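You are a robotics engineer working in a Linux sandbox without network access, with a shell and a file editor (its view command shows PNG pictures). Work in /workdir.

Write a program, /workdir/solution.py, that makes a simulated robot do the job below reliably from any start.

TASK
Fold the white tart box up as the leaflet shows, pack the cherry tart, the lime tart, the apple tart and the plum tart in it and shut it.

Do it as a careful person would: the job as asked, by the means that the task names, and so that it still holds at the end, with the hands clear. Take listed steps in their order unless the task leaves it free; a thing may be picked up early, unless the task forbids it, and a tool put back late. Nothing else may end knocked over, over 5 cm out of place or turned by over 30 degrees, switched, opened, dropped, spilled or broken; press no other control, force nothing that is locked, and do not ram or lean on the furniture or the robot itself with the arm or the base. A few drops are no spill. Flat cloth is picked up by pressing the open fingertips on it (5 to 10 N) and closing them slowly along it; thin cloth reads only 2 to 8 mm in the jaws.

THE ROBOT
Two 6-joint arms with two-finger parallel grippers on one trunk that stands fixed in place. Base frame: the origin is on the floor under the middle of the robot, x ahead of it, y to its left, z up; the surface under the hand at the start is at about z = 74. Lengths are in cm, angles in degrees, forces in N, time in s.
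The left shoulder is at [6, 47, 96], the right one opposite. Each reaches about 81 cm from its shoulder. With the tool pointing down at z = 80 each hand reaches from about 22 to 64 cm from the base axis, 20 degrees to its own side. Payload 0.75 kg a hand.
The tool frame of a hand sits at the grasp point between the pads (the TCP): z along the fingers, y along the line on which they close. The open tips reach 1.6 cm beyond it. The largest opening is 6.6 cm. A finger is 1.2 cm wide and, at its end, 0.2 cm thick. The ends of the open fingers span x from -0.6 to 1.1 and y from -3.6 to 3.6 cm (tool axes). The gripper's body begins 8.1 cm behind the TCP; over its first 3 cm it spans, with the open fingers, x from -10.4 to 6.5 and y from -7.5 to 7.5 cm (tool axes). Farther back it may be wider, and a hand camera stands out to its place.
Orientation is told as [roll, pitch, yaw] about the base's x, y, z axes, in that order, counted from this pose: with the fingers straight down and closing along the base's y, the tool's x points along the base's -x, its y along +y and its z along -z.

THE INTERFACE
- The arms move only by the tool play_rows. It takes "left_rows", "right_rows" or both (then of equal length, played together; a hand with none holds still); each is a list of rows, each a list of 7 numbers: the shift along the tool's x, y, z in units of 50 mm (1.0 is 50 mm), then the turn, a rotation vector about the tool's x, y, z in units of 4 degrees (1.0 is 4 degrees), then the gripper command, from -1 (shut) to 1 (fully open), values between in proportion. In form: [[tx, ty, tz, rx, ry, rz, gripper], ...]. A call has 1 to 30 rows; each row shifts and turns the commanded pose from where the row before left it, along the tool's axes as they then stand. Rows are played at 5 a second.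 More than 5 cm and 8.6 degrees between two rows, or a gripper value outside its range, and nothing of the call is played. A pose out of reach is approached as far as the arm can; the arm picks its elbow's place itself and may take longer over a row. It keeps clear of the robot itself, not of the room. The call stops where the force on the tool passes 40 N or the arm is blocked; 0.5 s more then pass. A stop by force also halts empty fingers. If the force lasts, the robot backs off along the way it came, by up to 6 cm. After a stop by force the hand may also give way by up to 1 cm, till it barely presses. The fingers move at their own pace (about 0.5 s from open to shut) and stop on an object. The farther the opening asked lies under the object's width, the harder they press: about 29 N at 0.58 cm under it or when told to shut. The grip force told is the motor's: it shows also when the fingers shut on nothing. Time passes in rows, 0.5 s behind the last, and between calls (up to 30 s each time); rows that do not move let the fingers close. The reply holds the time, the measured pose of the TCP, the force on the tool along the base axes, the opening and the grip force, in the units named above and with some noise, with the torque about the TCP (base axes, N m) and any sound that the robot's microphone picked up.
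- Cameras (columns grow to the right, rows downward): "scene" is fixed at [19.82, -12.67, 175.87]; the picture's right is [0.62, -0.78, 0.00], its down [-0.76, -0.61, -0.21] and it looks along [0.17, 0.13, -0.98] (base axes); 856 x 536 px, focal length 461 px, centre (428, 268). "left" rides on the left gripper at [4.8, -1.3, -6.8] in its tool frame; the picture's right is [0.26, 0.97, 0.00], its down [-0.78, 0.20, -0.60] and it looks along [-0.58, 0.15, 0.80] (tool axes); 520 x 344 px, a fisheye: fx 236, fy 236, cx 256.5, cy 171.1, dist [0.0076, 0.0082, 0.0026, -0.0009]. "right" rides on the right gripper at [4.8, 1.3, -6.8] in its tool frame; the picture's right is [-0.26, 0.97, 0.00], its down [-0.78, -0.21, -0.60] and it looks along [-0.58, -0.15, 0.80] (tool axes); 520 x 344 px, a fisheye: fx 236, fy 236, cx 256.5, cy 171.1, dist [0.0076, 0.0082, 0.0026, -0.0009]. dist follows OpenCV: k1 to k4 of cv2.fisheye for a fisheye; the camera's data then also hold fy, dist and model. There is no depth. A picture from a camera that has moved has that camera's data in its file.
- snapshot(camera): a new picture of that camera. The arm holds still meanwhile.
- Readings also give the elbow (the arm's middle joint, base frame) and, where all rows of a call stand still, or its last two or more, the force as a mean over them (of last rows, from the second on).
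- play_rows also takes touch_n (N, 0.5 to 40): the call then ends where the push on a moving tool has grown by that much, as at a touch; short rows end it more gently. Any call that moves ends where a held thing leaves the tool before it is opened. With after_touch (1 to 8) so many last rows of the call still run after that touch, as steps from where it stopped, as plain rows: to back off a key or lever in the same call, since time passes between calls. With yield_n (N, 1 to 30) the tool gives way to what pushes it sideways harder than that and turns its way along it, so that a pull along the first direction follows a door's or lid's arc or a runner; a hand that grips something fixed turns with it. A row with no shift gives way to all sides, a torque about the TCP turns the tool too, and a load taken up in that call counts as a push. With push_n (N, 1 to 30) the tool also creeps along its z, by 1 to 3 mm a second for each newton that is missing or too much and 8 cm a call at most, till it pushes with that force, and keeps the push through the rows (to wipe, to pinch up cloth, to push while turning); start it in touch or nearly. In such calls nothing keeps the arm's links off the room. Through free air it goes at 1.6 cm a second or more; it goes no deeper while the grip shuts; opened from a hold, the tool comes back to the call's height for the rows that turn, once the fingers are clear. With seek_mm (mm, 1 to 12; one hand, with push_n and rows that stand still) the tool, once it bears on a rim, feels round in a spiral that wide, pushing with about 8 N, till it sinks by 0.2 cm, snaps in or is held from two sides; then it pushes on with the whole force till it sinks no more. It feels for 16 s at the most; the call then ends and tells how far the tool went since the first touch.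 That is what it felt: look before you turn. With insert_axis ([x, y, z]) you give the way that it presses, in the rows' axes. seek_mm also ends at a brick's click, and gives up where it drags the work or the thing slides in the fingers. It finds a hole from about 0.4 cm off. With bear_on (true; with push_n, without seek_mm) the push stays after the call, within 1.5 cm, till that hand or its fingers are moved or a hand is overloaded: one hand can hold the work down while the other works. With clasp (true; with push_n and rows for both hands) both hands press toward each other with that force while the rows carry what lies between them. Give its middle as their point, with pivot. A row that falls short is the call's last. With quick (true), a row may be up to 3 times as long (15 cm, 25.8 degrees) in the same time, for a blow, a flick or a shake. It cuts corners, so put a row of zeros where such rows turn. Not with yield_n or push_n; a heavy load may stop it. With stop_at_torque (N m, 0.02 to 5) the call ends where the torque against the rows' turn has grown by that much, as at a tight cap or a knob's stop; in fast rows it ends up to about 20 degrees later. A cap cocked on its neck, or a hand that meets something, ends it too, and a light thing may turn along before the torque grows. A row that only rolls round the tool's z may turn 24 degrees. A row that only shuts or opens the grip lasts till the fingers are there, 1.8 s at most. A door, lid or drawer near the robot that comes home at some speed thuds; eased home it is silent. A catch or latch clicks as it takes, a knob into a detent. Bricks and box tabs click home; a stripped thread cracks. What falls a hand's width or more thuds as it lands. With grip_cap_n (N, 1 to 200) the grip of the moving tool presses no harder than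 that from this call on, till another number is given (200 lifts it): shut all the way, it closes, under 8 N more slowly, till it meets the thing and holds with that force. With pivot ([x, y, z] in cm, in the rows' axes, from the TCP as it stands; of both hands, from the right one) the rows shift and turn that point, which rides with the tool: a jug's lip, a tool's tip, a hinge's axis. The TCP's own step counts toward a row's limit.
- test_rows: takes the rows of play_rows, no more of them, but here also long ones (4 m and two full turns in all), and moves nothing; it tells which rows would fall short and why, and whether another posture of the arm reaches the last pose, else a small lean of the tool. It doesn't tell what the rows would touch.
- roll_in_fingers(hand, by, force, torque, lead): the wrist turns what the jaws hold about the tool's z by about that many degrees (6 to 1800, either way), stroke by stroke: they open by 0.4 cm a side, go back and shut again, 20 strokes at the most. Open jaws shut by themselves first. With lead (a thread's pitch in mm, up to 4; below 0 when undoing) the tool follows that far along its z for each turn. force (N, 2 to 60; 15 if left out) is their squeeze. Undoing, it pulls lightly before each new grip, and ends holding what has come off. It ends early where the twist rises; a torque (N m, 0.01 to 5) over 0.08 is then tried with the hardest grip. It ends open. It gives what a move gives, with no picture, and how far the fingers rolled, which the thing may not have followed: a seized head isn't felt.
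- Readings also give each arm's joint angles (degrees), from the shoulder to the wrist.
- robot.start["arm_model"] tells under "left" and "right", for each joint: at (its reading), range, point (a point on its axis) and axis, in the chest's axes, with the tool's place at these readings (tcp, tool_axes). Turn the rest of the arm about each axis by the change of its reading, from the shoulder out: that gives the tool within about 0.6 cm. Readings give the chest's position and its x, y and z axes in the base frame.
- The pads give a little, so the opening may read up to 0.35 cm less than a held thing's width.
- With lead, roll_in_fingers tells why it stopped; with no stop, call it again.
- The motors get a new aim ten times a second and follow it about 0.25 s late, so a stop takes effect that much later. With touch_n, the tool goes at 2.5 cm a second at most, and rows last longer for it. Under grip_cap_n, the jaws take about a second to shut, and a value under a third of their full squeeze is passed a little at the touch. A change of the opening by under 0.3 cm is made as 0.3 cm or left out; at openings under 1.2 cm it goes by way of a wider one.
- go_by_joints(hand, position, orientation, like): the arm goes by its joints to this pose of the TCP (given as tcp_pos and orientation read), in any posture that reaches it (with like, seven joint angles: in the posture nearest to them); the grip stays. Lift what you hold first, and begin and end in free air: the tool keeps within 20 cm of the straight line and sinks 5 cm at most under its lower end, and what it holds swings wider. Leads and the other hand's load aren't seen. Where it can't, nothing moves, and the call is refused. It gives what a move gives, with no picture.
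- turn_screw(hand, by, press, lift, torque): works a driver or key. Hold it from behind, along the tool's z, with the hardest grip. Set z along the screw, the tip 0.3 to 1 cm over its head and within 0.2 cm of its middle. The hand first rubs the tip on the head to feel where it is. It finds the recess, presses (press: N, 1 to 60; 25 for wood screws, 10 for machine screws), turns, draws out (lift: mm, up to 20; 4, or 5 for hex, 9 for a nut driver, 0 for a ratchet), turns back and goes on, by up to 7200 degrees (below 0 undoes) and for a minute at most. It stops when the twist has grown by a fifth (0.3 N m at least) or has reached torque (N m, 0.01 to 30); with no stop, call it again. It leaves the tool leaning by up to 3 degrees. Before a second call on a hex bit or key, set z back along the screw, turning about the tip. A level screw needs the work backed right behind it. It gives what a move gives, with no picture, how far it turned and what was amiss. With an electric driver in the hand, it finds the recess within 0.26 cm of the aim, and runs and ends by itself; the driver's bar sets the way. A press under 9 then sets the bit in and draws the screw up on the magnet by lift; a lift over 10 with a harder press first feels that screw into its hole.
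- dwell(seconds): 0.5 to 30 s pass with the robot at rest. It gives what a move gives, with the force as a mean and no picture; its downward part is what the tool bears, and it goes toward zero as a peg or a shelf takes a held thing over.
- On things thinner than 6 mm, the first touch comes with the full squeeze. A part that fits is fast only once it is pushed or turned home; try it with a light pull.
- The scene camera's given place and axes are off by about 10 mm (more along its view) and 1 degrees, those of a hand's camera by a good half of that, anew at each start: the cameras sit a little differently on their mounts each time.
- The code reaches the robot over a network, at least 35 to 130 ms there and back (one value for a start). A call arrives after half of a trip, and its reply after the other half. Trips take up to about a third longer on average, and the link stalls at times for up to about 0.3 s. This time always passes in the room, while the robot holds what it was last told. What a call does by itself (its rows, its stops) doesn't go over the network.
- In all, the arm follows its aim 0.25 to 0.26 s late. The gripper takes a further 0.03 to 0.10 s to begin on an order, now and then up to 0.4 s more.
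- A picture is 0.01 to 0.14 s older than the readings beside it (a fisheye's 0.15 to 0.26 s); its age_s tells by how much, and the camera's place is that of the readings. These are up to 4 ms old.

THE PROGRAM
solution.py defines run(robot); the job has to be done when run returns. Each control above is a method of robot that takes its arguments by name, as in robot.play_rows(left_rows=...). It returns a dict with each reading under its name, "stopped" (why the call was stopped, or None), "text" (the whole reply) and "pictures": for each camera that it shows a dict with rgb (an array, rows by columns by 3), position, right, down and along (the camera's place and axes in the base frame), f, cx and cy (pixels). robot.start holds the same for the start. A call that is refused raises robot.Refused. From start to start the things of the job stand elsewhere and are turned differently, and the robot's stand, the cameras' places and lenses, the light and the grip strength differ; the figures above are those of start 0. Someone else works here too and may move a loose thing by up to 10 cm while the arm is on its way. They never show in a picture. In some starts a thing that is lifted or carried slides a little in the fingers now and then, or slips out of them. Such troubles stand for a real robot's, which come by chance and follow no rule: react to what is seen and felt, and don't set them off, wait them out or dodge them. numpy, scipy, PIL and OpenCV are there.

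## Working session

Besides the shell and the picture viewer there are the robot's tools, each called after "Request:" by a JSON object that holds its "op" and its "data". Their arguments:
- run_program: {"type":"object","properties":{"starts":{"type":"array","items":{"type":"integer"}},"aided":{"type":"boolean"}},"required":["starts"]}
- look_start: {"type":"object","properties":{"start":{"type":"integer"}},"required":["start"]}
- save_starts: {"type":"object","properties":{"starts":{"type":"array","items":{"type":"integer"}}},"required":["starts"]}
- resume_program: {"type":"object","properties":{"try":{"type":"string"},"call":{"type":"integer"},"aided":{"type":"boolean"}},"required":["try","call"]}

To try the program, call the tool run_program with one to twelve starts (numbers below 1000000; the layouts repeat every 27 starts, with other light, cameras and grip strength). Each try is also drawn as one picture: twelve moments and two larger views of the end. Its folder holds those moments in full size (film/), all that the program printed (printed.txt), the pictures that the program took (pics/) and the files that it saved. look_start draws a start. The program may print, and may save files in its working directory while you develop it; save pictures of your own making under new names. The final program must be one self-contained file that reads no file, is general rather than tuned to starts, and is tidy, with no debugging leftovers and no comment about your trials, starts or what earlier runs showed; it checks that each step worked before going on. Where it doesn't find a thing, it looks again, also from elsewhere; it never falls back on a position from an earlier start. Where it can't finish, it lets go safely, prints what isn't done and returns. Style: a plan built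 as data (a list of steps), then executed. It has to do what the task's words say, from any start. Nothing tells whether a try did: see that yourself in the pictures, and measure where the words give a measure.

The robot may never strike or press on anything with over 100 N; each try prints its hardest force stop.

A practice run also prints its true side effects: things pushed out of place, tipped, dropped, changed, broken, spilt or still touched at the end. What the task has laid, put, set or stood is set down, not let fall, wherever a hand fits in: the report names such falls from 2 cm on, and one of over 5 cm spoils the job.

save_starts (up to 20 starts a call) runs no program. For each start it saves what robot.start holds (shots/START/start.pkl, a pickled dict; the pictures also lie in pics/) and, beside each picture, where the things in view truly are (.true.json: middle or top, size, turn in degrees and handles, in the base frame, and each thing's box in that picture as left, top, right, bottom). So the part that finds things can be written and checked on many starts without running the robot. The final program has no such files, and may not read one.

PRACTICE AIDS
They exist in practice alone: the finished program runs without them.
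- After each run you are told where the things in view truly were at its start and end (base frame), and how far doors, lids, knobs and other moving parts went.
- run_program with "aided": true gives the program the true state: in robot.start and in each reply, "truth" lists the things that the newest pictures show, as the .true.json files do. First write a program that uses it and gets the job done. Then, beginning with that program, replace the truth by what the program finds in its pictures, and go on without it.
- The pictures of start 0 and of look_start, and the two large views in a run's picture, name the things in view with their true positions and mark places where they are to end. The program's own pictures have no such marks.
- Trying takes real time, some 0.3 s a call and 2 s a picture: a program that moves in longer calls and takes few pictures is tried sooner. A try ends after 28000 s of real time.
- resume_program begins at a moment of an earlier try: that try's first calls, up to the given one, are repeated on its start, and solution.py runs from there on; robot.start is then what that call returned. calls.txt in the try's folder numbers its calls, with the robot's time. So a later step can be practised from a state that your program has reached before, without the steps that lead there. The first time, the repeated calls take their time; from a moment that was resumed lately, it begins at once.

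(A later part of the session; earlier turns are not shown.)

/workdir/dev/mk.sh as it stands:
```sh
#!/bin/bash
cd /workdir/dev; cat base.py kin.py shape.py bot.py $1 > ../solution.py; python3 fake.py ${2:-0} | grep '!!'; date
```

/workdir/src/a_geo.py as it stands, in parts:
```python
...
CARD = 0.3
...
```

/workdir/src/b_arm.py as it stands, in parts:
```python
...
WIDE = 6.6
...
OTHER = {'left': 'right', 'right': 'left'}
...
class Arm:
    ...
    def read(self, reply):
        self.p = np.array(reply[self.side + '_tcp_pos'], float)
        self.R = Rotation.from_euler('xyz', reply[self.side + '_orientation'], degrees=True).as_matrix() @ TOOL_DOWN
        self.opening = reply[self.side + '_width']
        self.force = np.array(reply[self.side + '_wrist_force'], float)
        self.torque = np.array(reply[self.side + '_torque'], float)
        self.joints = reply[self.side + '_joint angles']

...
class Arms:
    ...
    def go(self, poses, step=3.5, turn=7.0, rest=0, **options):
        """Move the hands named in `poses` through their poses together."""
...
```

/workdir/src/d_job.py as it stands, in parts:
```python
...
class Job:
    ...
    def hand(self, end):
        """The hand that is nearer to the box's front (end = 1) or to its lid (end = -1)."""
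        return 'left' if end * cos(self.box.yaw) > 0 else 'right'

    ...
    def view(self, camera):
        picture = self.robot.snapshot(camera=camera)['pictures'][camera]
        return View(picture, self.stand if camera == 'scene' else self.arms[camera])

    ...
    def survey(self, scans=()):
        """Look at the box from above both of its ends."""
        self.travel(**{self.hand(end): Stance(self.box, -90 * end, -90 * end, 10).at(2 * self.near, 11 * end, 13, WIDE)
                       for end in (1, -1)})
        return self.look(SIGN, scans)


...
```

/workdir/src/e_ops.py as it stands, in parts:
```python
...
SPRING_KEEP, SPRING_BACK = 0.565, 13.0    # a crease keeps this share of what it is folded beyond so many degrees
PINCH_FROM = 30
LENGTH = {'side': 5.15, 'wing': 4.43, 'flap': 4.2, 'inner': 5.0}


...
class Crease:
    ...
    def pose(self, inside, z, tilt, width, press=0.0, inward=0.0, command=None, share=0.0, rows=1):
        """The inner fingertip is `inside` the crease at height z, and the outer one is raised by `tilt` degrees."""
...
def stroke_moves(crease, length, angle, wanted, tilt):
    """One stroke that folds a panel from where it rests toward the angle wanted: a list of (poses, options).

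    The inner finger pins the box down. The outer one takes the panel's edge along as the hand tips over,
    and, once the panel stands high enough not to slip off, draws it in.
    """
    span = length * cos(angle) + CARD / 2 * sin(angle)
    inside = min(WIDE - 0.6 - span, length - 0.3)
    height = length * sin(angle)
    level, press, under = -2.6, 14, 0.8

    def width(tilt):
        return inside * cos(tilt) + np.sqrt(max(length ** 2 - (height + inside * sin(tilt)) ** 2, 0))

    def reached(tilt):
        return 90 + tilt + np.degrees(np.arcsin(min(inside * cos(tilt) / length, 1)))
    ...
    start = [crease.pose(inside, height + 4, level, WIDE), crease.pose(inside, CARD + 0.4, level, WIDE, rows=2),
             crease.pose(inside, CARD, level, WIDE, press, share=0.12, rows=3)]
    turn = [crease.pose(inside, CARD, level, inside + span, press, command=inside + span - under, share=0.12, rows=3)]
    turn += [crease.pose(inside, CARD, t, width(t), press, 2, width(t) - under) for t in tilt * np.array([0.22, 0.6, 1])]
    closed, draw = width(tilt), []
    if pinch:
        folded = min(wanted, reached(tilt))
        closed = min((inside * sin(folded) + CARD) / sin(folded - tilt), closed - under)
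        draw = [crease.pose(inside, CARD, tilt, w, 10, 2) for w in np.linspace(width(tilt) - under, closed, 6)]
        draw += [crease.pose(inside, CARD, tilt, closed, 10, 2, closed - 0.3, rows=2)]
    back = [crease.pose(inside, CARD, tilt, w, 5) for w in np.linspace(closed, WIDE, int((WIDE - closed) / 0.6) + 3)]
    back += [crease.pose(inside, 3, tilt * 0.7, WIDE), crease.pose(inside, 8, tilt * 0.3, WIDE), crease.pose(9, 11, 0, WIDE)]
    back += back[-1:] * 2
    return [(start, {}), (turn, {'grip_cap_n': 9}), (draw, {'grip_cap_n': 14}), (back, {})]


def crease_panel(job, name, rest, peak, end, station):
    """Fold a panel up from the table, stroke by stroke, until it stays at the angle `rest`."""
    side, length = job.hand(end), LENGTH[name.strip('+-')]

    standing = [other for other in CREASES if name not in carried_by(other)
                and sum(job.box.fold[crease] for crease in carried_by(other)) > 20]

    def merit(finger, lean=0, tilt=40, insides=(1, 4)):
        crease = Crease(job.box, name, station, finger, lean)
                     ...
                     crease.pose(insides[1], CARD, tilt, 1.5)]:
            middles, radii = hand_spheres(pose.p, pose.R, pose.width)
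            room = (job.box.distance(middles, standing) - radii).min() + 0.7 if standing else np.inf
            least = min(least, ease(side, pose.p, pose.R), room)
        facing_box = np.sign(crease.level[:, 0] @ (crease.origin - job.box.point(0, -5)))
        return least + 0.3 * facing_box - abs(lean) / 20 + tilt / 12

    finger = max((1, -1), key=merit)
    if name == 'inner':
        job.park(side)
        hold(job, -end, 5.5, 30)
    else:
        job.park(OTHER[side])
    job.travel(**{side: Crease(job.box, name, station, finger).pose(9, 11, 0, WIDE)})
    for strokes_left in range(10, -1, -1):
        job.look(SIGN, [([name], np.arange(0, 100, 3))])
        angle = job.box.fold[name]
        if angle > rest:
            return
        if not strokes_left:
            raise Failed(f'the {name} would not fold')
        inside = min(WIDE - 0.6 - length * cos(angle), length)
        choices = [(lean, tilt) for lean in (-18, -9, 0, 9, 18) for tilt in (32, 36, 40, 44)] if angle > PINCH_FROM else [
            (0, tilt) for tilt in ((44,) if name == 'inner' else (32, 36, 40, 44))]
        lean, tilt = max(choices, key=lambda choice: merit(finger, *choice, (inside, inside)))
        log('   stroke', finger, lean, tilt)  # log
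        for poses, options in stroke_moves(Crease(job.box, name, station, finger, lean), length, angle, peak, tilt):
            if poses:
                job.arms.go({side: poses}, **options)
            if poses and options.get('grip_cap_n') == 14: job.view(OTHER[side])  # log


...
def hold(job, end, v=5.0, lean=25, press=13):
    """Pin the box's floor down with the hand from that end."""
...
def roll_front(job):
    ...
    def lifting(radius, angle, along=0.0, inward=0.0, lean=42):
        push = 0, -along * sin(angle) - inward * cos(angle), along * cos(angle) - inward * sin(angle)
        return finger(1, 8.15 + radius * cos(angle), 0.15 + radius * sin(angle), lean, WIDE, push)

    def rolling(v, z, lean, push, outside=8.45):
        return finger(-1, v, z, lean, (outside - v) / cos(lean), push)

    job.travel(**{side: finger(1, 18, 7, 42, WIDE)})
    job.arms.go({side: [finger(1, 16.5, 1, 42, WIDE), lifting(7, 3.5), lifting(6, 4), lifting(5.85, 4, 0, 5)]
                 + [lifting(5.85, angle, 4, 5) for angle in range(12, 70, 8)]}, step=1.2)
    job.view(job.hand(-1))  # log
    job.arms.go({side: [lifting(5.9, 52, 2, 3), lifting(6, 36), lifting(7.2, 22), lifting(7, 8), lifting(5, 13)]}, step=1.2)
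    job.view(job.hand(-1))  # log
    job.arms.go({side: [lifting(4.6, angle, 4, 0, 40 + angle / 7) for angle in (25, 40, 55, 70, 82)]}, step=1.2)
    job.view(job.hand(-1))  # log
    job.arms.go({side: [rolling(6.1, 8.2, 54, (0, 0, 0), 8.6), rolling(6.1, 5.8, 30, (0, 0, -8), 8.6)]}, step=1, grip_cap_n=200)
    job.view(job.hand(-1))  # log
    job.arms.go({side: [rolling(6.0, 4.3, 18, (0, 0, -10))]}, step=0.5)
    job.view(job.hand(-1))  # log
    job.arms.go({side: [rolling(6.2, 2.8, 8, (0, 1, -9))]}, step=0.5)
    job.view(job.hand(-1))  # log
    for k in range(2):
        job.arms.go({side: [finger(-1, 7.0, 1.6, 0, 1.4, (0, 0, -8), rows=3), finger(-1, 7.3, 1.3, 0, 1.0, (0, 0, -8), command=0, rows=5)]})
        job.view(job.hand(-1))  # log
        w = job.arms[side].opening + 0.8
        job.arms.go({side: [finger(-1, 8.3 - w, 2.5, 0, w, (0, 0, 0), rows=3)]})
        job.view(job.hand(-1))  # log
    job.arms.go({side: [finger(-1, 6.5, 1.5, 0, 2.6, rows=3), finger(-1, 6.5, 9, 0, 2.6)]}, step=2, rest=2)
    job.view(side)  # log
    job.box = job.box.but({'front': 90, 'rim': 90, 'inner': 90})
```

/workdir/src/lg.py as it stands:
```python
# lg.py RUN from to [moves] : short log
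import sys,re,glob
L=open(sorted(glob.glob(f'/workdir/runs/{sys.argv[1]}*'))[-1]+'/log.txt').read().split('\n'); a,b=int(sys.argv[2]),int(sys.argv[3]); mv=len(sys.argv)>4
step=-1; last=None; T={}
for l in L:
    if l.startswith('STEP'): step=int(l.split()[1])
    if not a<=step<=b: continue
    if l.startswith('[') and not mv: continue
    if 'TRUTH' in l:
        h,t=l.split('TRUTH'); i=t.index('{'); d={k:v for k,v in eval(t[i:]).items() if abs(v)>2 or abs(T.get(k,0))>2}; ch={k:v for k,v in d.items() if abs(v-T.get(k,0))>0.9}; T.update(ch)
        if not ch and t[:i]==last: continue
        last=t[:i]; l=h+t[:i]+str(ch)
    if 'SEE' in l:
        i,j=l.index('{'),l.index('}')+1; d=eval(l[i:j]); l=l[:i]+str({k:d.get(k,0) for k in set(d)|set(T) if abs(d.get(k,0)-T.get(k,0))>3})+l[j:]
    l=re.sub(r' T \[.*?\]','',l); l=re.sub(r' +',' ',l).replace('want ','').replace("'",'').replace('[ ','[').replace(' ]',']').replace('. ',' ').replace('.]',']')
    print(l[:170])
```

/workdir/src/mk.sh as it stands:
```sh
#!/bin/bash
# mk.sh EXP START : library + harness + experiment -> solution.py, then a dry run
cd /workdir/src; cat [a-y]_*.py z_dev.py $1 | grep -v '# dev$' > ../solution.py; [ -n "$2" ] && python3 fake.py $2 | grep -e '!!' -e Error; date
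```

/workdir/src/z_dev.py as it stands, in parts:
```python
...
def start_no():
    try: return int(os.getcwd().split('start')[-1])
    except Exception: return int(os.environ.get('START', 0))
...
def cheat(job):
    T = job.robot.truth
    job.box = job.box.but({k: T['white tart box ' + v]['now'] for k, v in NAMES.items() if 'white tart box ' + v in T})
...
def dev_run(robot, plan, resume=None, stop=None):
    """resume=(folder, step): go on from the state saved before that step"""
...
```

Request:
{"op": "resume_program", "data": {"try": "037_start19", "call": 136, "aided": true}}

```text
start 19: the program ran to its end; ended at 365 s after 54 calls; force stops 1, the hardest at 40 N; side effects: tart box is still touched; tart box front is still touched; tart box inner is still touched; picture: runs/043_start19/film.png
truly, at the start (base frame, cm): white tart box middle [46.2, 0.7, 74.1], turned 179.0 degrees; cherry tart middle [32.0, 30.9, 74.9], turned 63.0 degrees; white tart box inside top [46.2, 0.5, 74.3], turned 179.0 degrees; lime tart middle [30.0, -32.7, 74.9], turned 111.0 degrees; apple tart middle [50.0, 27.5, 74.9], turned 12.0 degrees; plum tart middle [62.6, -31.4, 74.9], turned 45.0 degrees; white tart box right back ear middle [35.3, -9.8, 74.1], turned to 0.0 degrees (shut 90.0, open 0.0); white tart box right front ear middle [35.7, 11.7, 74.1], turned to -0.0 degrees (shut 90.0, open 0.0); white tart box right lid wing middle [36.1, -20.4, 74.1], turned to 0.0 degrees (shut 90.0, open 0.0); white tart box back wall middle [46.0, -10.0, 74.1], turned to -0.0 degrees (shut 90.0, open 0.0); white tart box right side middle [35.5, 0.9, 74.1], turned to -0.0 degrees (shut 90.0, open 0.0); white tart box lid middle [45.7, -20.2, 74.1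], turned to 0.0 degrees (shut 90.0, open 0.0); white tart box inner wall middle [46.6, 17.1, 74.1], turned to 0.0 degrees (shut 90.0, open 0.0); white tart box wall top middle [46.5, 14.3, 74.1], turned to -0.0 degrees (shut 90.0, open 0.0); white tart box front wall middle [46.4, 11.4, 74.1], turned to -0.0 degrees (shut 90.0, open 0.0); white tart box lid flap middle [45.5, -30.0, 74.1], turned to 0.0 degrees (shut 90.0, open 0.0)
truly, at the end (base frame, cm): white tart box middle [41.6, 1.2, 74.1], turned -178.0 degrees; cherry tart middle [32.0, 30.9, 74.9], turned 63.0 degrees; white tart box inside top [41.6, 1.1, 74.3], turned -178.0 degrees; lime tart middle [30.0, -32.7, 74.9], turned 111.0 degrees; apple tart middle [50.0, 27.5, 74.9], turned 12.0 degrees; plum tart middle [62.6, -31.4, 74.9], turned 45.0 degrees; white tart box wall top middle [41.4, 9.3, 79.6], turned to 11.4 degrees (shut 90.0, open 0.0); white tart box inner wall middle [41.5, 6.8, 79.2], turned to 94.0 degrees (shut 90.0, open 0.0); white tart box front wall middle [41.4, 9.4, 76.7], turned to 90.3 degrees (shut 90.0, open 0.0); white tart box back wall middle [42.0, -9.5, 74.2], turned to 0.2 degrees (shut 90.0, open 0.0); white tart box right back ear middle [36.3, -6.6, 77.0], turned to 93.7 degrees (shut 90.0, open 0.0); white tart box left back ear middle [47.4, -6.3, 77.0], turned to 92.3 degrees (shut 90.0, open 0.0); white tart box left front ear middle [46.9, 8.7, 77.0], turned to 99.3 degrees (shut 90.0, open 0.0); white tart box right front ear middle [35.9, 8.4, 77.0], turned to 100.3 degrees (shut 90.0, open 0.0); white tart box right side middle [33.3, 1.0, 76.7], turned to 84.6 degrees (shut 90.0, open 0.0); white tart box left side middle [50.0, 1.5, 76.7], turned to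 84.2 degrees (shut 90.0, open 0.0)
truly, parts that move: white tart box right back ear turns from 90 (shut) to 0 (open) degrees: 0 at the start, 0 to 93.9 on the way, 93.7 at the end; white tart box right front ear turns from 90 (shut) to 0 (open) degrees: -0 at the start, -0 to 107.2 on the way, 100.3 at the end; white tart box right lid wing turns from 90 (shut) to 0 (open) degrees: 0 at the start, 0 to 0.5 on the way, 0.4 at the end; white tart box back wall turns from 90 (shut) to 0 (open) degrees: -0 at the start, -0 to 0.3 on the way, 0.2 at the end; white tart box right side turns from 90 (shut) to 0 (open) degrees: -0 at the start, -0 to 92 on the way, 84.6 at the end; white tart box lid turns from 90 (shut) to 0 (open) degrees: 0 at the start, -0.3 to 0 on the way, -0.1 at the end; white tart box inner wall turns from 90 (shut) to 0 (open) degrees: 0 at the start, 0 to 102.4 on the way, 94 at the end; white tart box wall top turns from 90 (shut) to 0 (open) degrees: -0 at the start, -0 to 15.5 on the way, 11.4 at the end
FAILED stopped in row 2 (left hand): the force on the tool passed its limit at 40 N (the readings are from after the stop); the commanded pose is now the measured one
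```

```bash
cd /workdir/src && python3 lg.py 043_start19 7 7; python3 lg.py 043_start19 8 12 1
```

```text
STEP 7 after call 136 t=261 crease_panel [inner, 44, 100, 1, 0]
 [141] left ([41.3, 1.3, 74.1], 2.0, 0) {side+: 82.7, side-: 85.9, front ear+: 92.5, front ear-: 93.3, back ear+: 92.4, back ear-: 93.9}
 SEE [41.48 1.63 1.88] {} 0.76
 stroke 1 0 44
 [146] left ([41.3, 1.4, 74.1], 2.0, 0) {}
 SEE [41.52 1.64 1.95] {} 0.8
 stroke 1 0 44
 [151] left ([41.3, 1.4, 74.1], 2.0, 0) {inner: 6.0}
 SEE [41.53 1.65 2.02] {} 0.76
 stroke 1 0 44
 [156] left ([41.4, 1.4, 74.1], 2.0, 0) {inner: 17.8, side+: 81.5, front ear+: 90.6}
 SEE [41.58 1.74 1.99] {inner: 22.0} 0.77
 stroke 1 0 44
 !!GAP 159 [1.3 10]
 !! [stopped in row 11 (left hand): the held thing left the tool; the commanded pose is now the measured one]
 RETRY stopped in row 11 (left hand): the held thing left the tool; the commanded pose is now the measured one
 !!EASE 160 left [-1.2 6] [-52.92 83.69 14.79 24.48 117.98 127.6]
 !!GAP 162 [0.3 13]
 !!EASE 164 left [-0.1 0] [-51.77 72.6 20.11 24.23 120.6 123.49]
 [168] left ([41.5, 1.2, 74.1], 2.0, 0) {rim: 2.4, inner: 28.7, side+: 79.9, front ear+: 92.7}
 SEE [41.77 1.52 2.04] {inner: 32.3} 0.76
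 stroke 1 0 36
 [173] right ([41.5, 1.2, 74.1], 2.0, 0) {rim: 11.4, inner: 102.4, side-: 87.3, front ear-: 105.4}
 [175] left ([41.6, 1.3, 74.1], 2.0, 0) {rim: 3.5, inner: 53.3, side-: 84.1, front ear-: 93.5}
 SEE [41.77 1.54 2.15] {rim: 0, inner: 56.8} 0.79
STEP 8 after call 176 t=344 roll_front []
[177] t=350 l [0.45 16.62 10.4] off [-0 -0.14 0.01] r [-0.1 0.1 -0.1] F [5 -3 -4] w 6.6 gf 0.1
[178] t=354 l [0 10.34 5.57] off [-0.09 -0.34 0.32] r [-1 -0 0.3] F [-2 6 4] w 6.6 gf 0.1
 [179] right ([41.6, 1.2, 74.1], 2.0, 0) {front: 63.0, rim: 8.5, inner: 73.6, side+: 79.9, side-: 84.1, front ear+: 92.7, front ear-: 93.5, back ear+: 92.3, back ear-: 93
[180] t=357 l [0 13.02 1.27] off [0 0.15 0.05] r [-0.3 0 0.1] F [-5 4 1] w 6.6 gf 0.0
 [181] right ([41.6, 1.3, 74.1], 2.0, 0) {front: 28.6, rim: 3.5, inner: 53.6}
[182] t=360 l [0 8.79 4.71] off [-0.1 -0.29 0.04] r [-0.2 0.4 -0.1] F [-4 7 2] w 6.6 gf 0.1
 [183] right ([41.6, 1.3, 74.1], 2.0, 0) {front: 84.7}
[184] t=362 l [-0 6.1 5.8] off [0.2 0.11 -0.01] r [0 -0.4 0.1] F [-3 3 11] w 2.94 gf 3.1
 [185] right ([41.6, 1.2, 74.1], 2.0, 0) {rim: 9.8, inner: 91.5, side+: 81.5, front ear+: 101.5}
[186] t=363 l [0 6 4.3] off [0.24 -0.42 1.18] r [-0.8 -0.7 -0.4] F [-7 8 22] w 2.58 gf 1.8
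 [187] right ([41.6, 1.2, 74.1], 2.0, 0) {front: 91.8, rim: 12.8, inner: 90.0, side+: 84.9, front ear+: 110.5, front ear-: 105.7}
[188] t=364 l [0 6.2 2.8] off [0.25 -0.52 2.63] r [-1.7 -1.3 -0.2] F [-13 15 33] w 2.4 gf 4.1
 [189] right ([41.6, 1.2, 74.1], 2.0, 0) {rim: 15.5, inner: 88.9}
 !! [stopped in row 2 (left hand): the force on the tool passed its limit at 40 N (the readings are from after the stop); the commanded pose is now the measured one]
[190] t=365 l [-0 7.3 1.3] off [0.34 -1.16 3.89] r [-8.8 -1.2 -0.3] F [4 -5 2] w 3.24 gf 0.0
FAILED stopped in row 2 (left hand): the force on the tool passed its limit at 40 N (the readings are from after the stop); the commanded pose is now the measured one
```

```bash
cd /workdir/src && python3 lg.py 035_start19 2 4 1 | grep -v "want\|SEE" | awk '/stroke/{print;next} /^ \[/{print;next} /STEP/{print;next} /gf [0-9][0-9]\./{print}' | cut -c1-150
```

```text
STEP 2 after call 18 t=24 crease_panel [side+, 81, 160, 1, 6.5]
 [21] left ([38.7, 2.7, 74.2], 0.0, 0) {}
 [26] left ([38.7, 2.4, 74.2], 3.0, 0) {side+: 17.8}
 [31] left ([38.2, 2.0, 74.2], 6.0, 0) {side+: 27.0}
 [36] left ([38.0, 1.8, 74.2], 8.0, 0) {side+: 44.0}
 [41] right ([38.0, 1.8, 74.1], 8.0, 0) {side+: 137.6, front ear+: -3.4, back ear+: -3.5}
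 [43] left ([37.7, 1.8, 74.2], 8.0, 0) {side+: 79.7}
 [54] left ([34.6, 0.6, 74.2], 15.0, 0) {side+: 82.4}
STEP 3 after call 55 t=94 drag_box [39.7, 2.5]
 [58] left ([39.1, 2.3, 74.2], 2.0, 0) {}
STEP 4 after call 59 t=103 crease_panel [side-, 81, 160, 1, 5]
 [67] left ([39.3, 2.2, 74.2], 3.0, 0) {side-: 21.4}
 [72] left ([39.5, 2.0, 74.2], 3.0, 0) {side-: 36.1}
 [77] right ([39.7, 1.8, 74.1], 3.0, 0) {side-: 134.8}
 [79] left ([40.3, 1.7, 74.2], 3.0, 0) {side+: 81.5, side-: 70.2}
 [84] right ([40.6, 1.4, 74.1], 3.0, 0) {side-: 146.5, front ear-: -22.7, back ear-: -22.9}
 [86] left ([40.9, 1.5, 74.1], 2.0, 0) {side-: 81.0, front ear-: -7.3, back ear-: -7.2}
 [91] right ([41.1, 1.2, 74.1], 2.0, 0) {side+: 79.5, side-: 149.1, front ear-: -29.4, back ear-: -29.7}
 [93] left ([41.6, 1.2, 74.2], 2.0, 0) {side-: 85.5, front ear-: -10.0, back ear-: -10.1}
```

```bash
cd /workdir/src && python3 - <<'E'
s=open('e_ops.py').read()
s=s.replace("inside = min(WIDE - 0.6 - span, length - 0.3)","inside = min(WIDE - 0.6 - span, length + 0.2)")
s=s.replace("""        draw = [crease.pose(inside, CARD, tilt, w, 10, 2) for w in np.linspace(width(tilt) - under, closed, 6)]
        draw += [crease.pose(inside, CARD, tilt, closed, 10, 2, closed - 0.3, rows=2)]
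""","""        draw = [crease.pose(inside, CARD, tilt, w, force, 2)
                for w, force in np.linspace((width(tilt) - under, 10), (closed, max(10, HARD * (folded > 135))), 6)]
        draw += [crease.pose(inside, CARD, tilt, closed, max(10, HARD * (folded > 135)), 2, closed - 0.6, rows=4)]
""")
s=s.replace("(draw, {'grip_cap_n': 14})","(draw, {'grip_cap_n': 30})").replace("options.get('grip_cap_n') == 14","options.get('grip_cap_n') == 30")
s=s.replace("PINCH_FROM = 30\n","PINCH_FROM = 30\nHARD = 20\n")
open('e_ops.py','w').write(s)
E
cat > x7.py <<'E'
PLAN = [None] * 5 + [(crease_panel, 'side-', 91, 172, 1, 5)]
def run(robot): dev_run(robot, PLAN, (f'035_start{start_no()}', 5))
E
sed -i 's/range(10, -1, -1)/range(STROKES, -1, -1)/; s/^HARD = 20/HARD = 20\nSTROKES = 10/' e_ops.py; echo "STROKES = 3" >> x7.py; sed -i 's/np.arange(0, 100, 3))\])/np.arange(0, 108, 3))])/' e_ops.py; ./mk.sh x7.py 19
```

```text
!! sim time 35.2
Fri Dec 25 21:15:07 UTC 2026
```

Request:
{"op": "resume_program", "data": {"try": "035_start19", "call": 94, "aided": true}}

```text
start 19: the program ran to its end; ended at 214 s after 28 calls; force stops 0; side effects: none; picture: runs/044_start19/film.png
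truly, at the start (base frame, cm): white tart box middle [46.2, 0.7, 74.1], turned 179.0 degrees; cherry tart middle [32.0, 30.9, 74.9], turned 63.0 degrees; white tart box inside top [46.2, 0.5, 74.3], turned 179.0 degrees; lime tart middle [30.0, -32.7, 74.9], turned 111.0 degrees; apple tart middle [50.0, 27.5, 74.9], turned 12.0 degrees; plum tart middle [62.6, -31.4, 74.9], turned 45.0 degrees; white tart box right back ear middle [35.3, -9.8, 74.1], turned to 0.0 degrees (shut 90.0, open 0.0); white tart box right front ear middle [35.7, 11.7, 74.1], turned to -0.0 degrees (shut 90.0, open 0.0); white tart box right lid wing middle [36.1, -20.4, 74.1], turned to 0.0 degrees (shut 90.0, open 0.0); white tart box back wall middle [46.0, -10.0, 74.1], turned to -0.0 degrees (shut 90.0, open 0.0); white tart box right side middle [35.5, 0.9, 74.1], turned to -0.0 degrees (shut 90.0, open 0.0); white tart box lid middle [45.7, -20.2, 74.1], turned to 0.0 degrees (shut 90.0, open 0.0); white tart box inner wall middle [46.6, 17.1, 74.1], turned to 0.0 degrees (shut 90.0, open 0.0); white tart box wall top middle [46.5, 14.3, 74.1], turned to -0.0 degrees (shut 90.0, open 0.0); white tart box front wall middle [46.4, 11.4, 74.1], turned to -0.0 degrees (shut 90.0, open 0.0); white tart box lid flap middle [45.5, -30.0, 74.1], turned to 0.0 degrees (shut 90.0, open 0.0)
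truly, at the end (base frame, cm): white tart box middle [45.0, 0.8, 74.1], turned 179.0 degrees; cherry tart middle [32.0, 30.9, 74.9], turned 63.0 degrees; white tart box inside top [45.0, 0.6, 74.3], turned 179.0 degrees; lime tart middle [30.0, -32.7, 74.9], turned 111.0 degrees; apple tart middle [50.0, 27.5, 74.9], turned 12.0 degrees; plum tart middle [62.6, -31.4, 74.9], turned 45.0 degrees; white tart box right front ear middle [36.1, 11.5, 76.7], turned to -16.7 degrees (shut 90.0, open 0.0); white tart box right side middle [36.8, 0.9, 76.7], turned to 89.0 degrees (shut 90.0, open 0.0); white tart box front wall middle [45.2, 11.5, 74.2], turned to 0.2 degrees (shut 90.0, open 0.0); white tart box wall top middle [45.2, 14.4, 74.2], turned to 0.4 degrees (shut 90.0, open 0.0); white tart box left front ear middle [53.9, 11.5, 76.6], turned to -3.1 degrees (shut 90.0, open 0.0); white tart box inner wall middle [45.2, 17.3, 74.2], turned to 0.0 degrees (shut 90.0, open 0.0); white tart box left side middle [53.7, 0.7, 76.7], turned to 79.3 degrees (shut 90.0, open 0.0); white tart box right back ear middle [35.9, -9.6, 76.7], turned to -16.7 degrees (shut 90.0, open 0.0); white tart box back wall middle [44.9, -9.9, 74.2], turned to 0.0 degrees (shut 90.0, open 0.0); white tart box left back ear middle [53.7, -10.0, 76.6], turned to -3.1 degrees (shut 90.0, open 0.0)
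truly, parts that move: white tart box right back ear turns from 90 (shut) to 0 (open) degrees: 0 at the start, -36.1 to 0 on the way, -16.7 at the end; white tart box right front ear turns from 90 (shut) to 0 (open) degrees: -0 at the start, -35.9 to -0 on the way, -16.7 at the end; white tart box right lid wing turns from 90 (shut) to 0 (open) degrees: 0 at the start, 0 to 0 on the way, 0 at the end; white tart box back wall turns from 90 (shut) to 0 (open) degrees: -0 at the start, -0 to 0.1 on the way, 0 at the end; white tart box right side turns from 90 (shut) to 0 (open) degrees: -0 at the start, -0 to 151.2 on the way, 89 at the end; white tart box lid turns from 90 (shut) to 0 (open) degrees: 0 at the start, 0 to 0 on the way, 0 at the end; white tart box inner wall turns from 90 (shut) to 0 (open) degrees: 0 at the start, 0 to 0 on the way, 0 at the end; white tart box wall top turns from 90 (shut) to 0 (open) degrees: -0 at the start, -0 to 0.5 on the way, 0.4 at the end
FAILED the side- would not fold
```

```bash
cd /workdir/src && python3 lg.py 044_start19 5 6 1
```

```text
STEP 5 after call 94 t=168 crease_panel [side-, 91, 172, 1, 5]
[95] t=169 l [-2.45 5.45 12.6] off [-0.05 -0.09 0.08] r [-0.1 -0.3 0.3] F [-5 8 0] w 6.57 gf 0.0
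 [96] left ([41.6, 1.2, 74.2], 2.0, 0) {side+: 79.4, side-: 85.5, front ear+: -3.1, front ear-: -10.0, back ear+: -3.0, back ear-: -10.1}
 SEE [41.8 1.38 2.39] {front ear+: 0, front ear-: 0, back ear-: 0} 0.87
 stroke -1 -9 32
[98] t=172 l [-3.59 5 0.26] off [-0.18 0.08 0.07] r [0.2 0.3 0.2] F [2 -0 25] w 6.57 gf 0.1
[99] t=175 l [-2.8 5 0.3] off [0.03 0.09 -0.11] r [0.8 -1.3 -1.1] F [-7 4 17] w 3.63 gf 0.1
[100] t=177 l [-2.8 5 0.3] off [-0.58 -0.29 0.73] r [0.6 -0.6 -1.6] F [-9 3 30] w 1.32 gf 11.0
 [101] right ([42.5, 0.8, 74.1], 2.0, 0) {side-: 150.2, front ear-: -32.0, back ear-: -32.3}
[102] t=182 l [0.85 5 11] off [0.03 -0.06 -0.25] r [0 0 -0.1] F [-1 -0 -3] w 6.57 gf 0.0
 [103] left ([42.7, 1.1, 74.1], 1.0, 0) {side-: 87.4, front ear-: -12.9, back ear-: -13.0}
 SEE [42.97 1.23 1.5] {front ear+: 0, front ear-: 0, back ear-: 0} 0.86
 stroke -1 -9 32
[105] t=184 l [-3.59 5 0.26] off [-0.32 -0.03 0.06] r [0.1 0.3 0.1] F [2 -1 22] w 6.57 gf 0.0
[106] t=187 l [-2.8 5 0.3] off [-0.15 -0.01 -0.08] r [0.7 -1.3 -0.9] F [-7 2 17] w 3.66 gf 0.0
[107] t=190 l [-2.8 5 0.3] off [-0.73 -0.33 0.64] r [0.7 -0.7 -1.6] F [-14 8 31] w 1.38 gf 11.1
 [108] right ([43.6, 0.7, 74.1], 1.0, 0) {side-: 151.2, front ear-: -35.8, back ear-: -36.0}
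[109] t=194 l [0.85 5 11] off [-0.4 -0.03 -0.1] r [0.2 0.1 -0.1] F [1 0 -3] w 6.6 gf 0.1
 [110] left ([43.7, 1.0, 74.2], 1.0, 0) {side-: 88.6, front ear-: -14.6, back ear-: -14.6}
 SEE [43.97 1.17 1.09] {front ear+: 0, front ear-: 0, back ear-: 0} 0.84
 stroke -1 -18 32
[112] t=197 l [-3.59 5 0.26] off [-0.33 -0.03 0.09] r [0.6 0.4 -0.2] F [1 -0 24] w 6.6 gf 0.0
[113] t=199 l [-2.8 5 0.3] off [-0.12 -0.04 -0.02] r [0.9 -1.5 -1.1] F [-7 4 19] w 3.81 gf 0.1
[114] t=202 l [-2.8 5 0.3] off [-0.66 -0.3 0.62] r [0.8 -0.8 -1.8] F [-9 1 29] w 1.32 gf 10.5
 [115] right ([44.7, 0.6, 74.1], 0.0, 0) {side-: 151.1, front ear-: -35.9, back ear-: -36.1}
[116] t=207 l [0.85 5 11] off [-0.35 0.14 -0.02] r [-0.1 -0 0.1] F [2 -1 -3] w 6.6 gf 0.0
 [117] left ([45.0, 0.8, 74.1], -1.0, 0) {side-: 89.0, front ear-: -16.7, back ear-: -16.7}
 SEE [45.3 1.01 -0.55] {front ear+: 0, front ear-: 0, back ear-: 0} 0.86
 RETRY the side- would not fold
[119] t=210 l [-3.97 6.75 16.34] off [-0.24 0.05 -0.25] r [0.3 0.3 0.1] F [-1 -1 -4] w 6.6 gf 0.0
[121] t=213 r [-17.99 -32.19 25.6] off [0.22 -0.11 0.4] r [0.4 -0.5 -0.4] F [-0 1 -2] w 6.6 gf 0.0
FAILED the side- would not fold
```

```bash
cd /workdir/src && python3 - <<'E'
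s=open('e_ops.py').read()
s=s.replace("""    if name == 'inner':
        job.park(side)
        hold(job, -end, 5.5, 30)
    else:
        job.park(OTHER[side])
""","""    job.park(OTHER[side])
""")
s=s.replace("2, closed - 0.6, rows=4)]","2, closed - 0.4, rows=10 if folded > 135 else 2)]")
s=s.replace("""        if angle > rest:
            return
""","""        if angle > rest and not again:
            return
        again -= angle > rest
""").replace("def crease_panel(job, name, rest, peak, end, station):","def crease_panel(job, name, rest, peak, end, station, again=0):")
a=s.index("    job.arms.go({side: [lifting(4.6, angle, 4, 0"); b=s.index("    for k in range(2):")
s=s[:a]+'''    job.arms.go({side: [lifting(4.8, angle, 4, 0, 35 + angle * 0.3) for angle in (25, 40, 55, 70, 84)]}, step=1.2)
    job.view(job.hand(-1))  # log
    job.arms.go({side: [rolling(6.0, 10.2, 63, (0, 0, 0), 8.6), rolling(6.0, 8.2, 52, (0, -1, -3), 8.5), rolling(6.1, 6.6, 38, (0, 0, -8), 8.5)]}, step=1, grip_cap_n=200)
    job.view(job.hand(-1))  # log
    job.arms.go({side: [rolling(5.9, 5.6, 28, (0, -1, -10))]}, step=0.5)
    job.view(job.hand(-1))  # log
    job.arms.go({side: [rolling(5.8, 4.4, 18, (0, -1, -10))]}, step=0.5)
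    job.view(job.hand(-1))  # log
    job.arms.go({side: [rolling(5.9, 3.0, 8, (0, 0, -7))]}, step=0.5)
    job.view(job.hand(-1))  # log
'''+s[b:]
open('e_ops.py','w').write(s)
E
cat > x3.py <<'E'
def park(job, end): job.park(job.hand(end))
def peek(job): cheat(job); job.survey(); job.view('scene')
PLAN = [(find_box,), (drag_box, 40.7, 4), (crease_panel, 'inner', 22, 90, 1, 0), (drag_box, 38.3, 2.5), (crease_panel, 'side+', 76, 160, 1, 6.5, 1), (drag_box, 39.2, 2.5), (crease_panel, 'side-', 76, 160, 1, 5, 1),
        (fold_ears, 1), (fold_ears, -1), (park, 1), (hold, -1, 5.5, 30), (roll_front,), (peek,)]
_attempt = attempt
def attempt(job, step, *a): (step(job, *a) if step is roll_front else _attempt(job, step, *a))
def run(robot): dev_run(robot, PLAN)
E
./mk.sh x3.py 19
```

```text
!! sim time 282.99999999999994
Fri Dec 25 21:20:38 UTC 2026
```

Request:
{"op": "run_program", "data": {"starts": [16,19], "aided": true}}

```text
start 16: the program ran to its end; ended at 479 s after 241 calls; force stops 0; side effects: none; picture: runs/045_start16/film.png
truly, at the start (base frame, cm): white tart box middle [48.7, 0.1, 74.1], turned -170.0 degrees; cherry tart middle [42.4, 27.7, 74.9], turned 16.0 degrees; white tart box inside top [48.7, -0.1, 74.3], turned -170.0 degrees; lime tart middle [43.8, -39.7, 74.9], turned 109.0 degrees; apple tart middle [60.5, 24.3, 74.9], turned 118.0 degrees; plum tart middle [54.1, -40.0, 74.9], turned -162.0 degrees; white tart box right front ear middle [36.3, 8.8, 74.1], turned to -0.0 degrees (shut 90.0, open 0.0); white tart box inner wall middle [45.8, 16.3, 74.1], turned to -0.0 degrees (shut 90.0, open 0.0); white tart box wall top middle [46.3, 13.5, 74.1], turned to -0.0 degrees (shut 90.0, open 0.0); white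 tart box front wall middle [46.8, 10.7, 74.1], turned to -0.0 degrees (shut 90.0, open 0.0); white tart box right side middle [38.1, -1.7, 74.1], turned to -0.0 degrees (shut 90.0, open 0.0); white tart box right back ear middle [39.9, -12.3, 74.1], turned to 0.0 degrees (shut 90.0, open 0.0); white tart box right lid wing middle [42.8, -22.5, 74.1], turned to 0.0 degrees (shut 90.0, open 0.0); white tart box back wall middle [50.5, -10.5, 74.1], turned to -0.0 degrees (shut 90.0, open 0.0); white tart box left front ear middle [57.4, 12.5, 74.1], turned to -0.0 degrees (shut 90.0, open 0.0); white tart box lid middle [52.2, -20.5, 74.1], turned to 0.0 degrees (shut 90.0, open 0.0)
truly, at the end (base frame, cm): white tart box middle [42.0, 2.0, 74.1], turned -179.0 degrees; cherry tart middle [42.4, 27.7, 74.9], turned 16.0 degrees; white tart box inside top [42.0, 1.9, 74.3], turned -179.0 degrees; lime tart middle [43.8, -39.7, 74.9], turned 109.0 degrees; apple tart middle [60.5, 24.3, 74.9], turned 118.0 degrees; plum tart middle [54.1, -40.0, 74.9], turned -162.0 degrees; white tart box right front ear middle [36.4, 9.5, 77.0], turned to 93.5 degrees (shut 90.0, open 0.0); white tart box front wall middle [41.8, 12.8, 74.2], turned to 0.1 degrees (shut 90.0, open 0.0); white tart box left back ear middle [53.1, -5.8, 76.8], turned to -83.4 degrees (shut 90.0, open 0.0); white tart box left side middle [50.1, 2.2, 76.7], turned to 92.8 degrees (shut 90.0, open 0.0); white tart box wall top middle [41.7, 15.6, 74.2], turned to 1.5 degrees (shut 90.0, open 0.0); white tart box left front ear middle [52.8, 10.5, 76.8], turned to -82.9 degrees (shut 90.0, open 0.0); white tart box inner wall middle [41.7, 18.2, 75.4], turned to 26.4 degrees (shut 90.0, open 0.0);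 white tart box right side middle [33.7, 1.8, 76.7], turned to 84.7 degrees (shut 90.0, open 0.0); white tart box back wall middle [42.3, -8.7, 74.1], turned to 0.0 degrees (shut 90.0, open 0.0); white tart box right back ear middle [36.7, -5.7, 77.0], turned to 94.0 degrees (shut 90.0, open 0.0)
truly, parts that move: white tart box right front ear turns from 90 (shut) to 0 (open) degrees: -0 at the start, -45.9 to 172 on the way, 93.5 at the end; white tart box inner wall turns from 90 (shut) to 0 (open) degrees: -0 at the start, -0.3 to 60.4 on the way, 26.4 at the end; white tart box wall top turns from 90 (shut) to 0 (open) degrees: -0 at the start, -0 to 11.8 on the way, 1.5 at the end; white tart box front wall turns from 90 (shut) to 0 (open) degrees: -0 at the start, -0.2 to 0.5 on the way, 0.1 at the end; white tart box right side turns from 90 (shut) to 0 (open) degrees: -0 at the start, -0 to 151.3 on the way, 84.7 at the end; white tart box right back ear turns from 90 (shut) to 0 (open) degrees: 0 at the start, -45.8 to 172 on the way, 94 at the end; white tart box right lid wing turns from 90 (shut) to 0 (open) degrees: 0 at the start, 0 to 0.3 on the way, 0.3 at the end; white tart box back wall turns from 90 (shut) to 0 (open) degrees: -0 at the start, -0.1 to 0.6 on the way, 0 at the end
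FAILED the ears would not stay in

start 19: the program ran to its end; ended at 201 s after 113 calls; force stops 0; side effects: none; picture: runs/045_start19/film.png
truly, at the start (base frame, cm): white tart box middle [46.2, 0.7, 74.1], turned 179.0 degrees; cherry tart middle [32.0, 30.9, 74.9], turned 63.0 degrees; white tart box inside top [46.2, 0.5, 74.3], turned 179.0 degrees; lime tart middle [30.0, -32.7, 74.9], turned 111.0 degrees; apple tart middle [50.0, 27.5, 74.9], turned 12.0 degrees; plum tart middle [62.6, -31.4, 74.9], turned 45.0 degrees; white tart box right back ear middle [35.3, -9.8, 74.1], turned to 0.0 degrees (shut 90.0, open 0.0); white tart box right front ear middle [35.7, 11.7, 74.1], turned to -0.0 degrees (shut 90.0, open 0.0); white tart box right lid wing middle [36.1, -20.4, 74.1], turned to 0.0 degrees (shut 90.0, open 0.0); white tart box back wall middle [46.0, -10.0, 74.1], turned to -0.0 degrees (shut 90.0, open 0.0); white tart box right side middle [35.5, 0.9, 74.1], turned to -0.0 degrees (shut 90.0, open 0.0); white tart box lid middle [45.7, -20.2, 74.1], turned to 0.0 degrees (shut 90.0, open 0.0); white tart box inner wall middle [46.6, 17.1, 74.1], turned to 0.0 degrees (shut 90.0, open 0.0); white tart box wall top middle [46.5, 14.3, 74.1], turned to -0.0 degrees (shut 90.0, open 0.0); white tart box front wall middle [46.4, 11.4, 74.1], turned to -0.0 degrees (shut 90.0, open 0.0); white tart box lid flap middle [45.5, -30.0, 74.1], turned to 0.0 degrees (shut 90.0, open 0.0)
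truly, at the end (base frame, cm): white tart box middle [26.4, -5.7, 74.1], turned -147.0 degrees; cherry tart middle [32.0, 30.9, 74.9], turned 63.0 degrees; white tart box inside top [26.5, -5.9, 74.3], turned -147.0 degrees; lime tart middle [30.1, -36.4, 74.9], turned 91.0 degrees; apple tart middle [50.0, 27.5, 74.9], turned 12.0 degrees; plum tart middle [62.6, -31.4, 74.9], turned 45.0 degrees; white tart box left side middle [33.3, -1.2, 76.7], turned to 87.4 degrees (shut 90.0, open 0.0); white tart box left front ear middle [28.4, 8.2, 76.7], turned to -20.7 degrees (shut 90.0, open 0.0); white tart box front wall middle [20.5, 3.2, 74.2], turned to 0.0 degrees (shut 90.0, open 0.0); white tart box wall top middle [18.9, 5.6, 74.2], turned to 2.8 degrees (shut 90.0, open 0.0); white tart box inner wall middle [17.5, 7.8, 75.3], turned to 22.8 degrees (shut 90.0, open 0.0); white tart box left back ear middle [39.9, -9.4, 76.7], turned to -20.7 degrees (shut 90.0, open 0.0); white tart box right side middle [17.5, -11.6, 74.2], turned to 0.2 degrees (shut 90.0, open 0.0); white tart box right front ear middle [11.5, -2.7, 74.2], turned to 0.2 degrees (shut 90.0, open 0.0); white tart box back wall middle [32.3, -14.7, 74.1], turned to 0.0 degrees (shut 90.0, open 0.0); white tart box right back ear middle [23.4, -20.5, 74.2], turned to 0.2 degrees (shut 90.0, open 0.0)
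truly, parts that move: white tart box right back ear turns from 90 (shut) to 0 (open) degrees: 0 at the start, 0 to 0.2 on the way, 0.2 at the end; white tart box right front ear turns from 90 (shut) to 0 (open) degrees: -0 at the start, -0 to 0.3 on the way, 0.2 at the end; white tart box right lid wing turns from 90 (shut) to 0 (open) degrees: 0 at the start, 0 to 0.2 on the way, 0.1 at the end; white tart box back wall turns from 90 (shut) to 0 (open) degrees: -0 at the start, -0.1 to -0 on the way, 0 at the end; white tart box right side turns from 90 (shut) to 0 (open) degrees: -0 at the start, -0 to 0.2 on the way, 0.2 at the end; white tart box lid turns from 90 (shut) to 0 (open) degrees: 0 at the start, 0 to 0 on the way, 0 at the end; white tart box inner wall turns from 90 (shut) to 0 (open) degrees: 0 at the start, 0 to 53.3 on the way, 22.8 at the end; white tart box wall top turns from 90 (shut) to 0 (open) degrees: -0 at the start, -0 to 14.6 on the way, 2.8 at the end
FAILED a pose is out of reach
```

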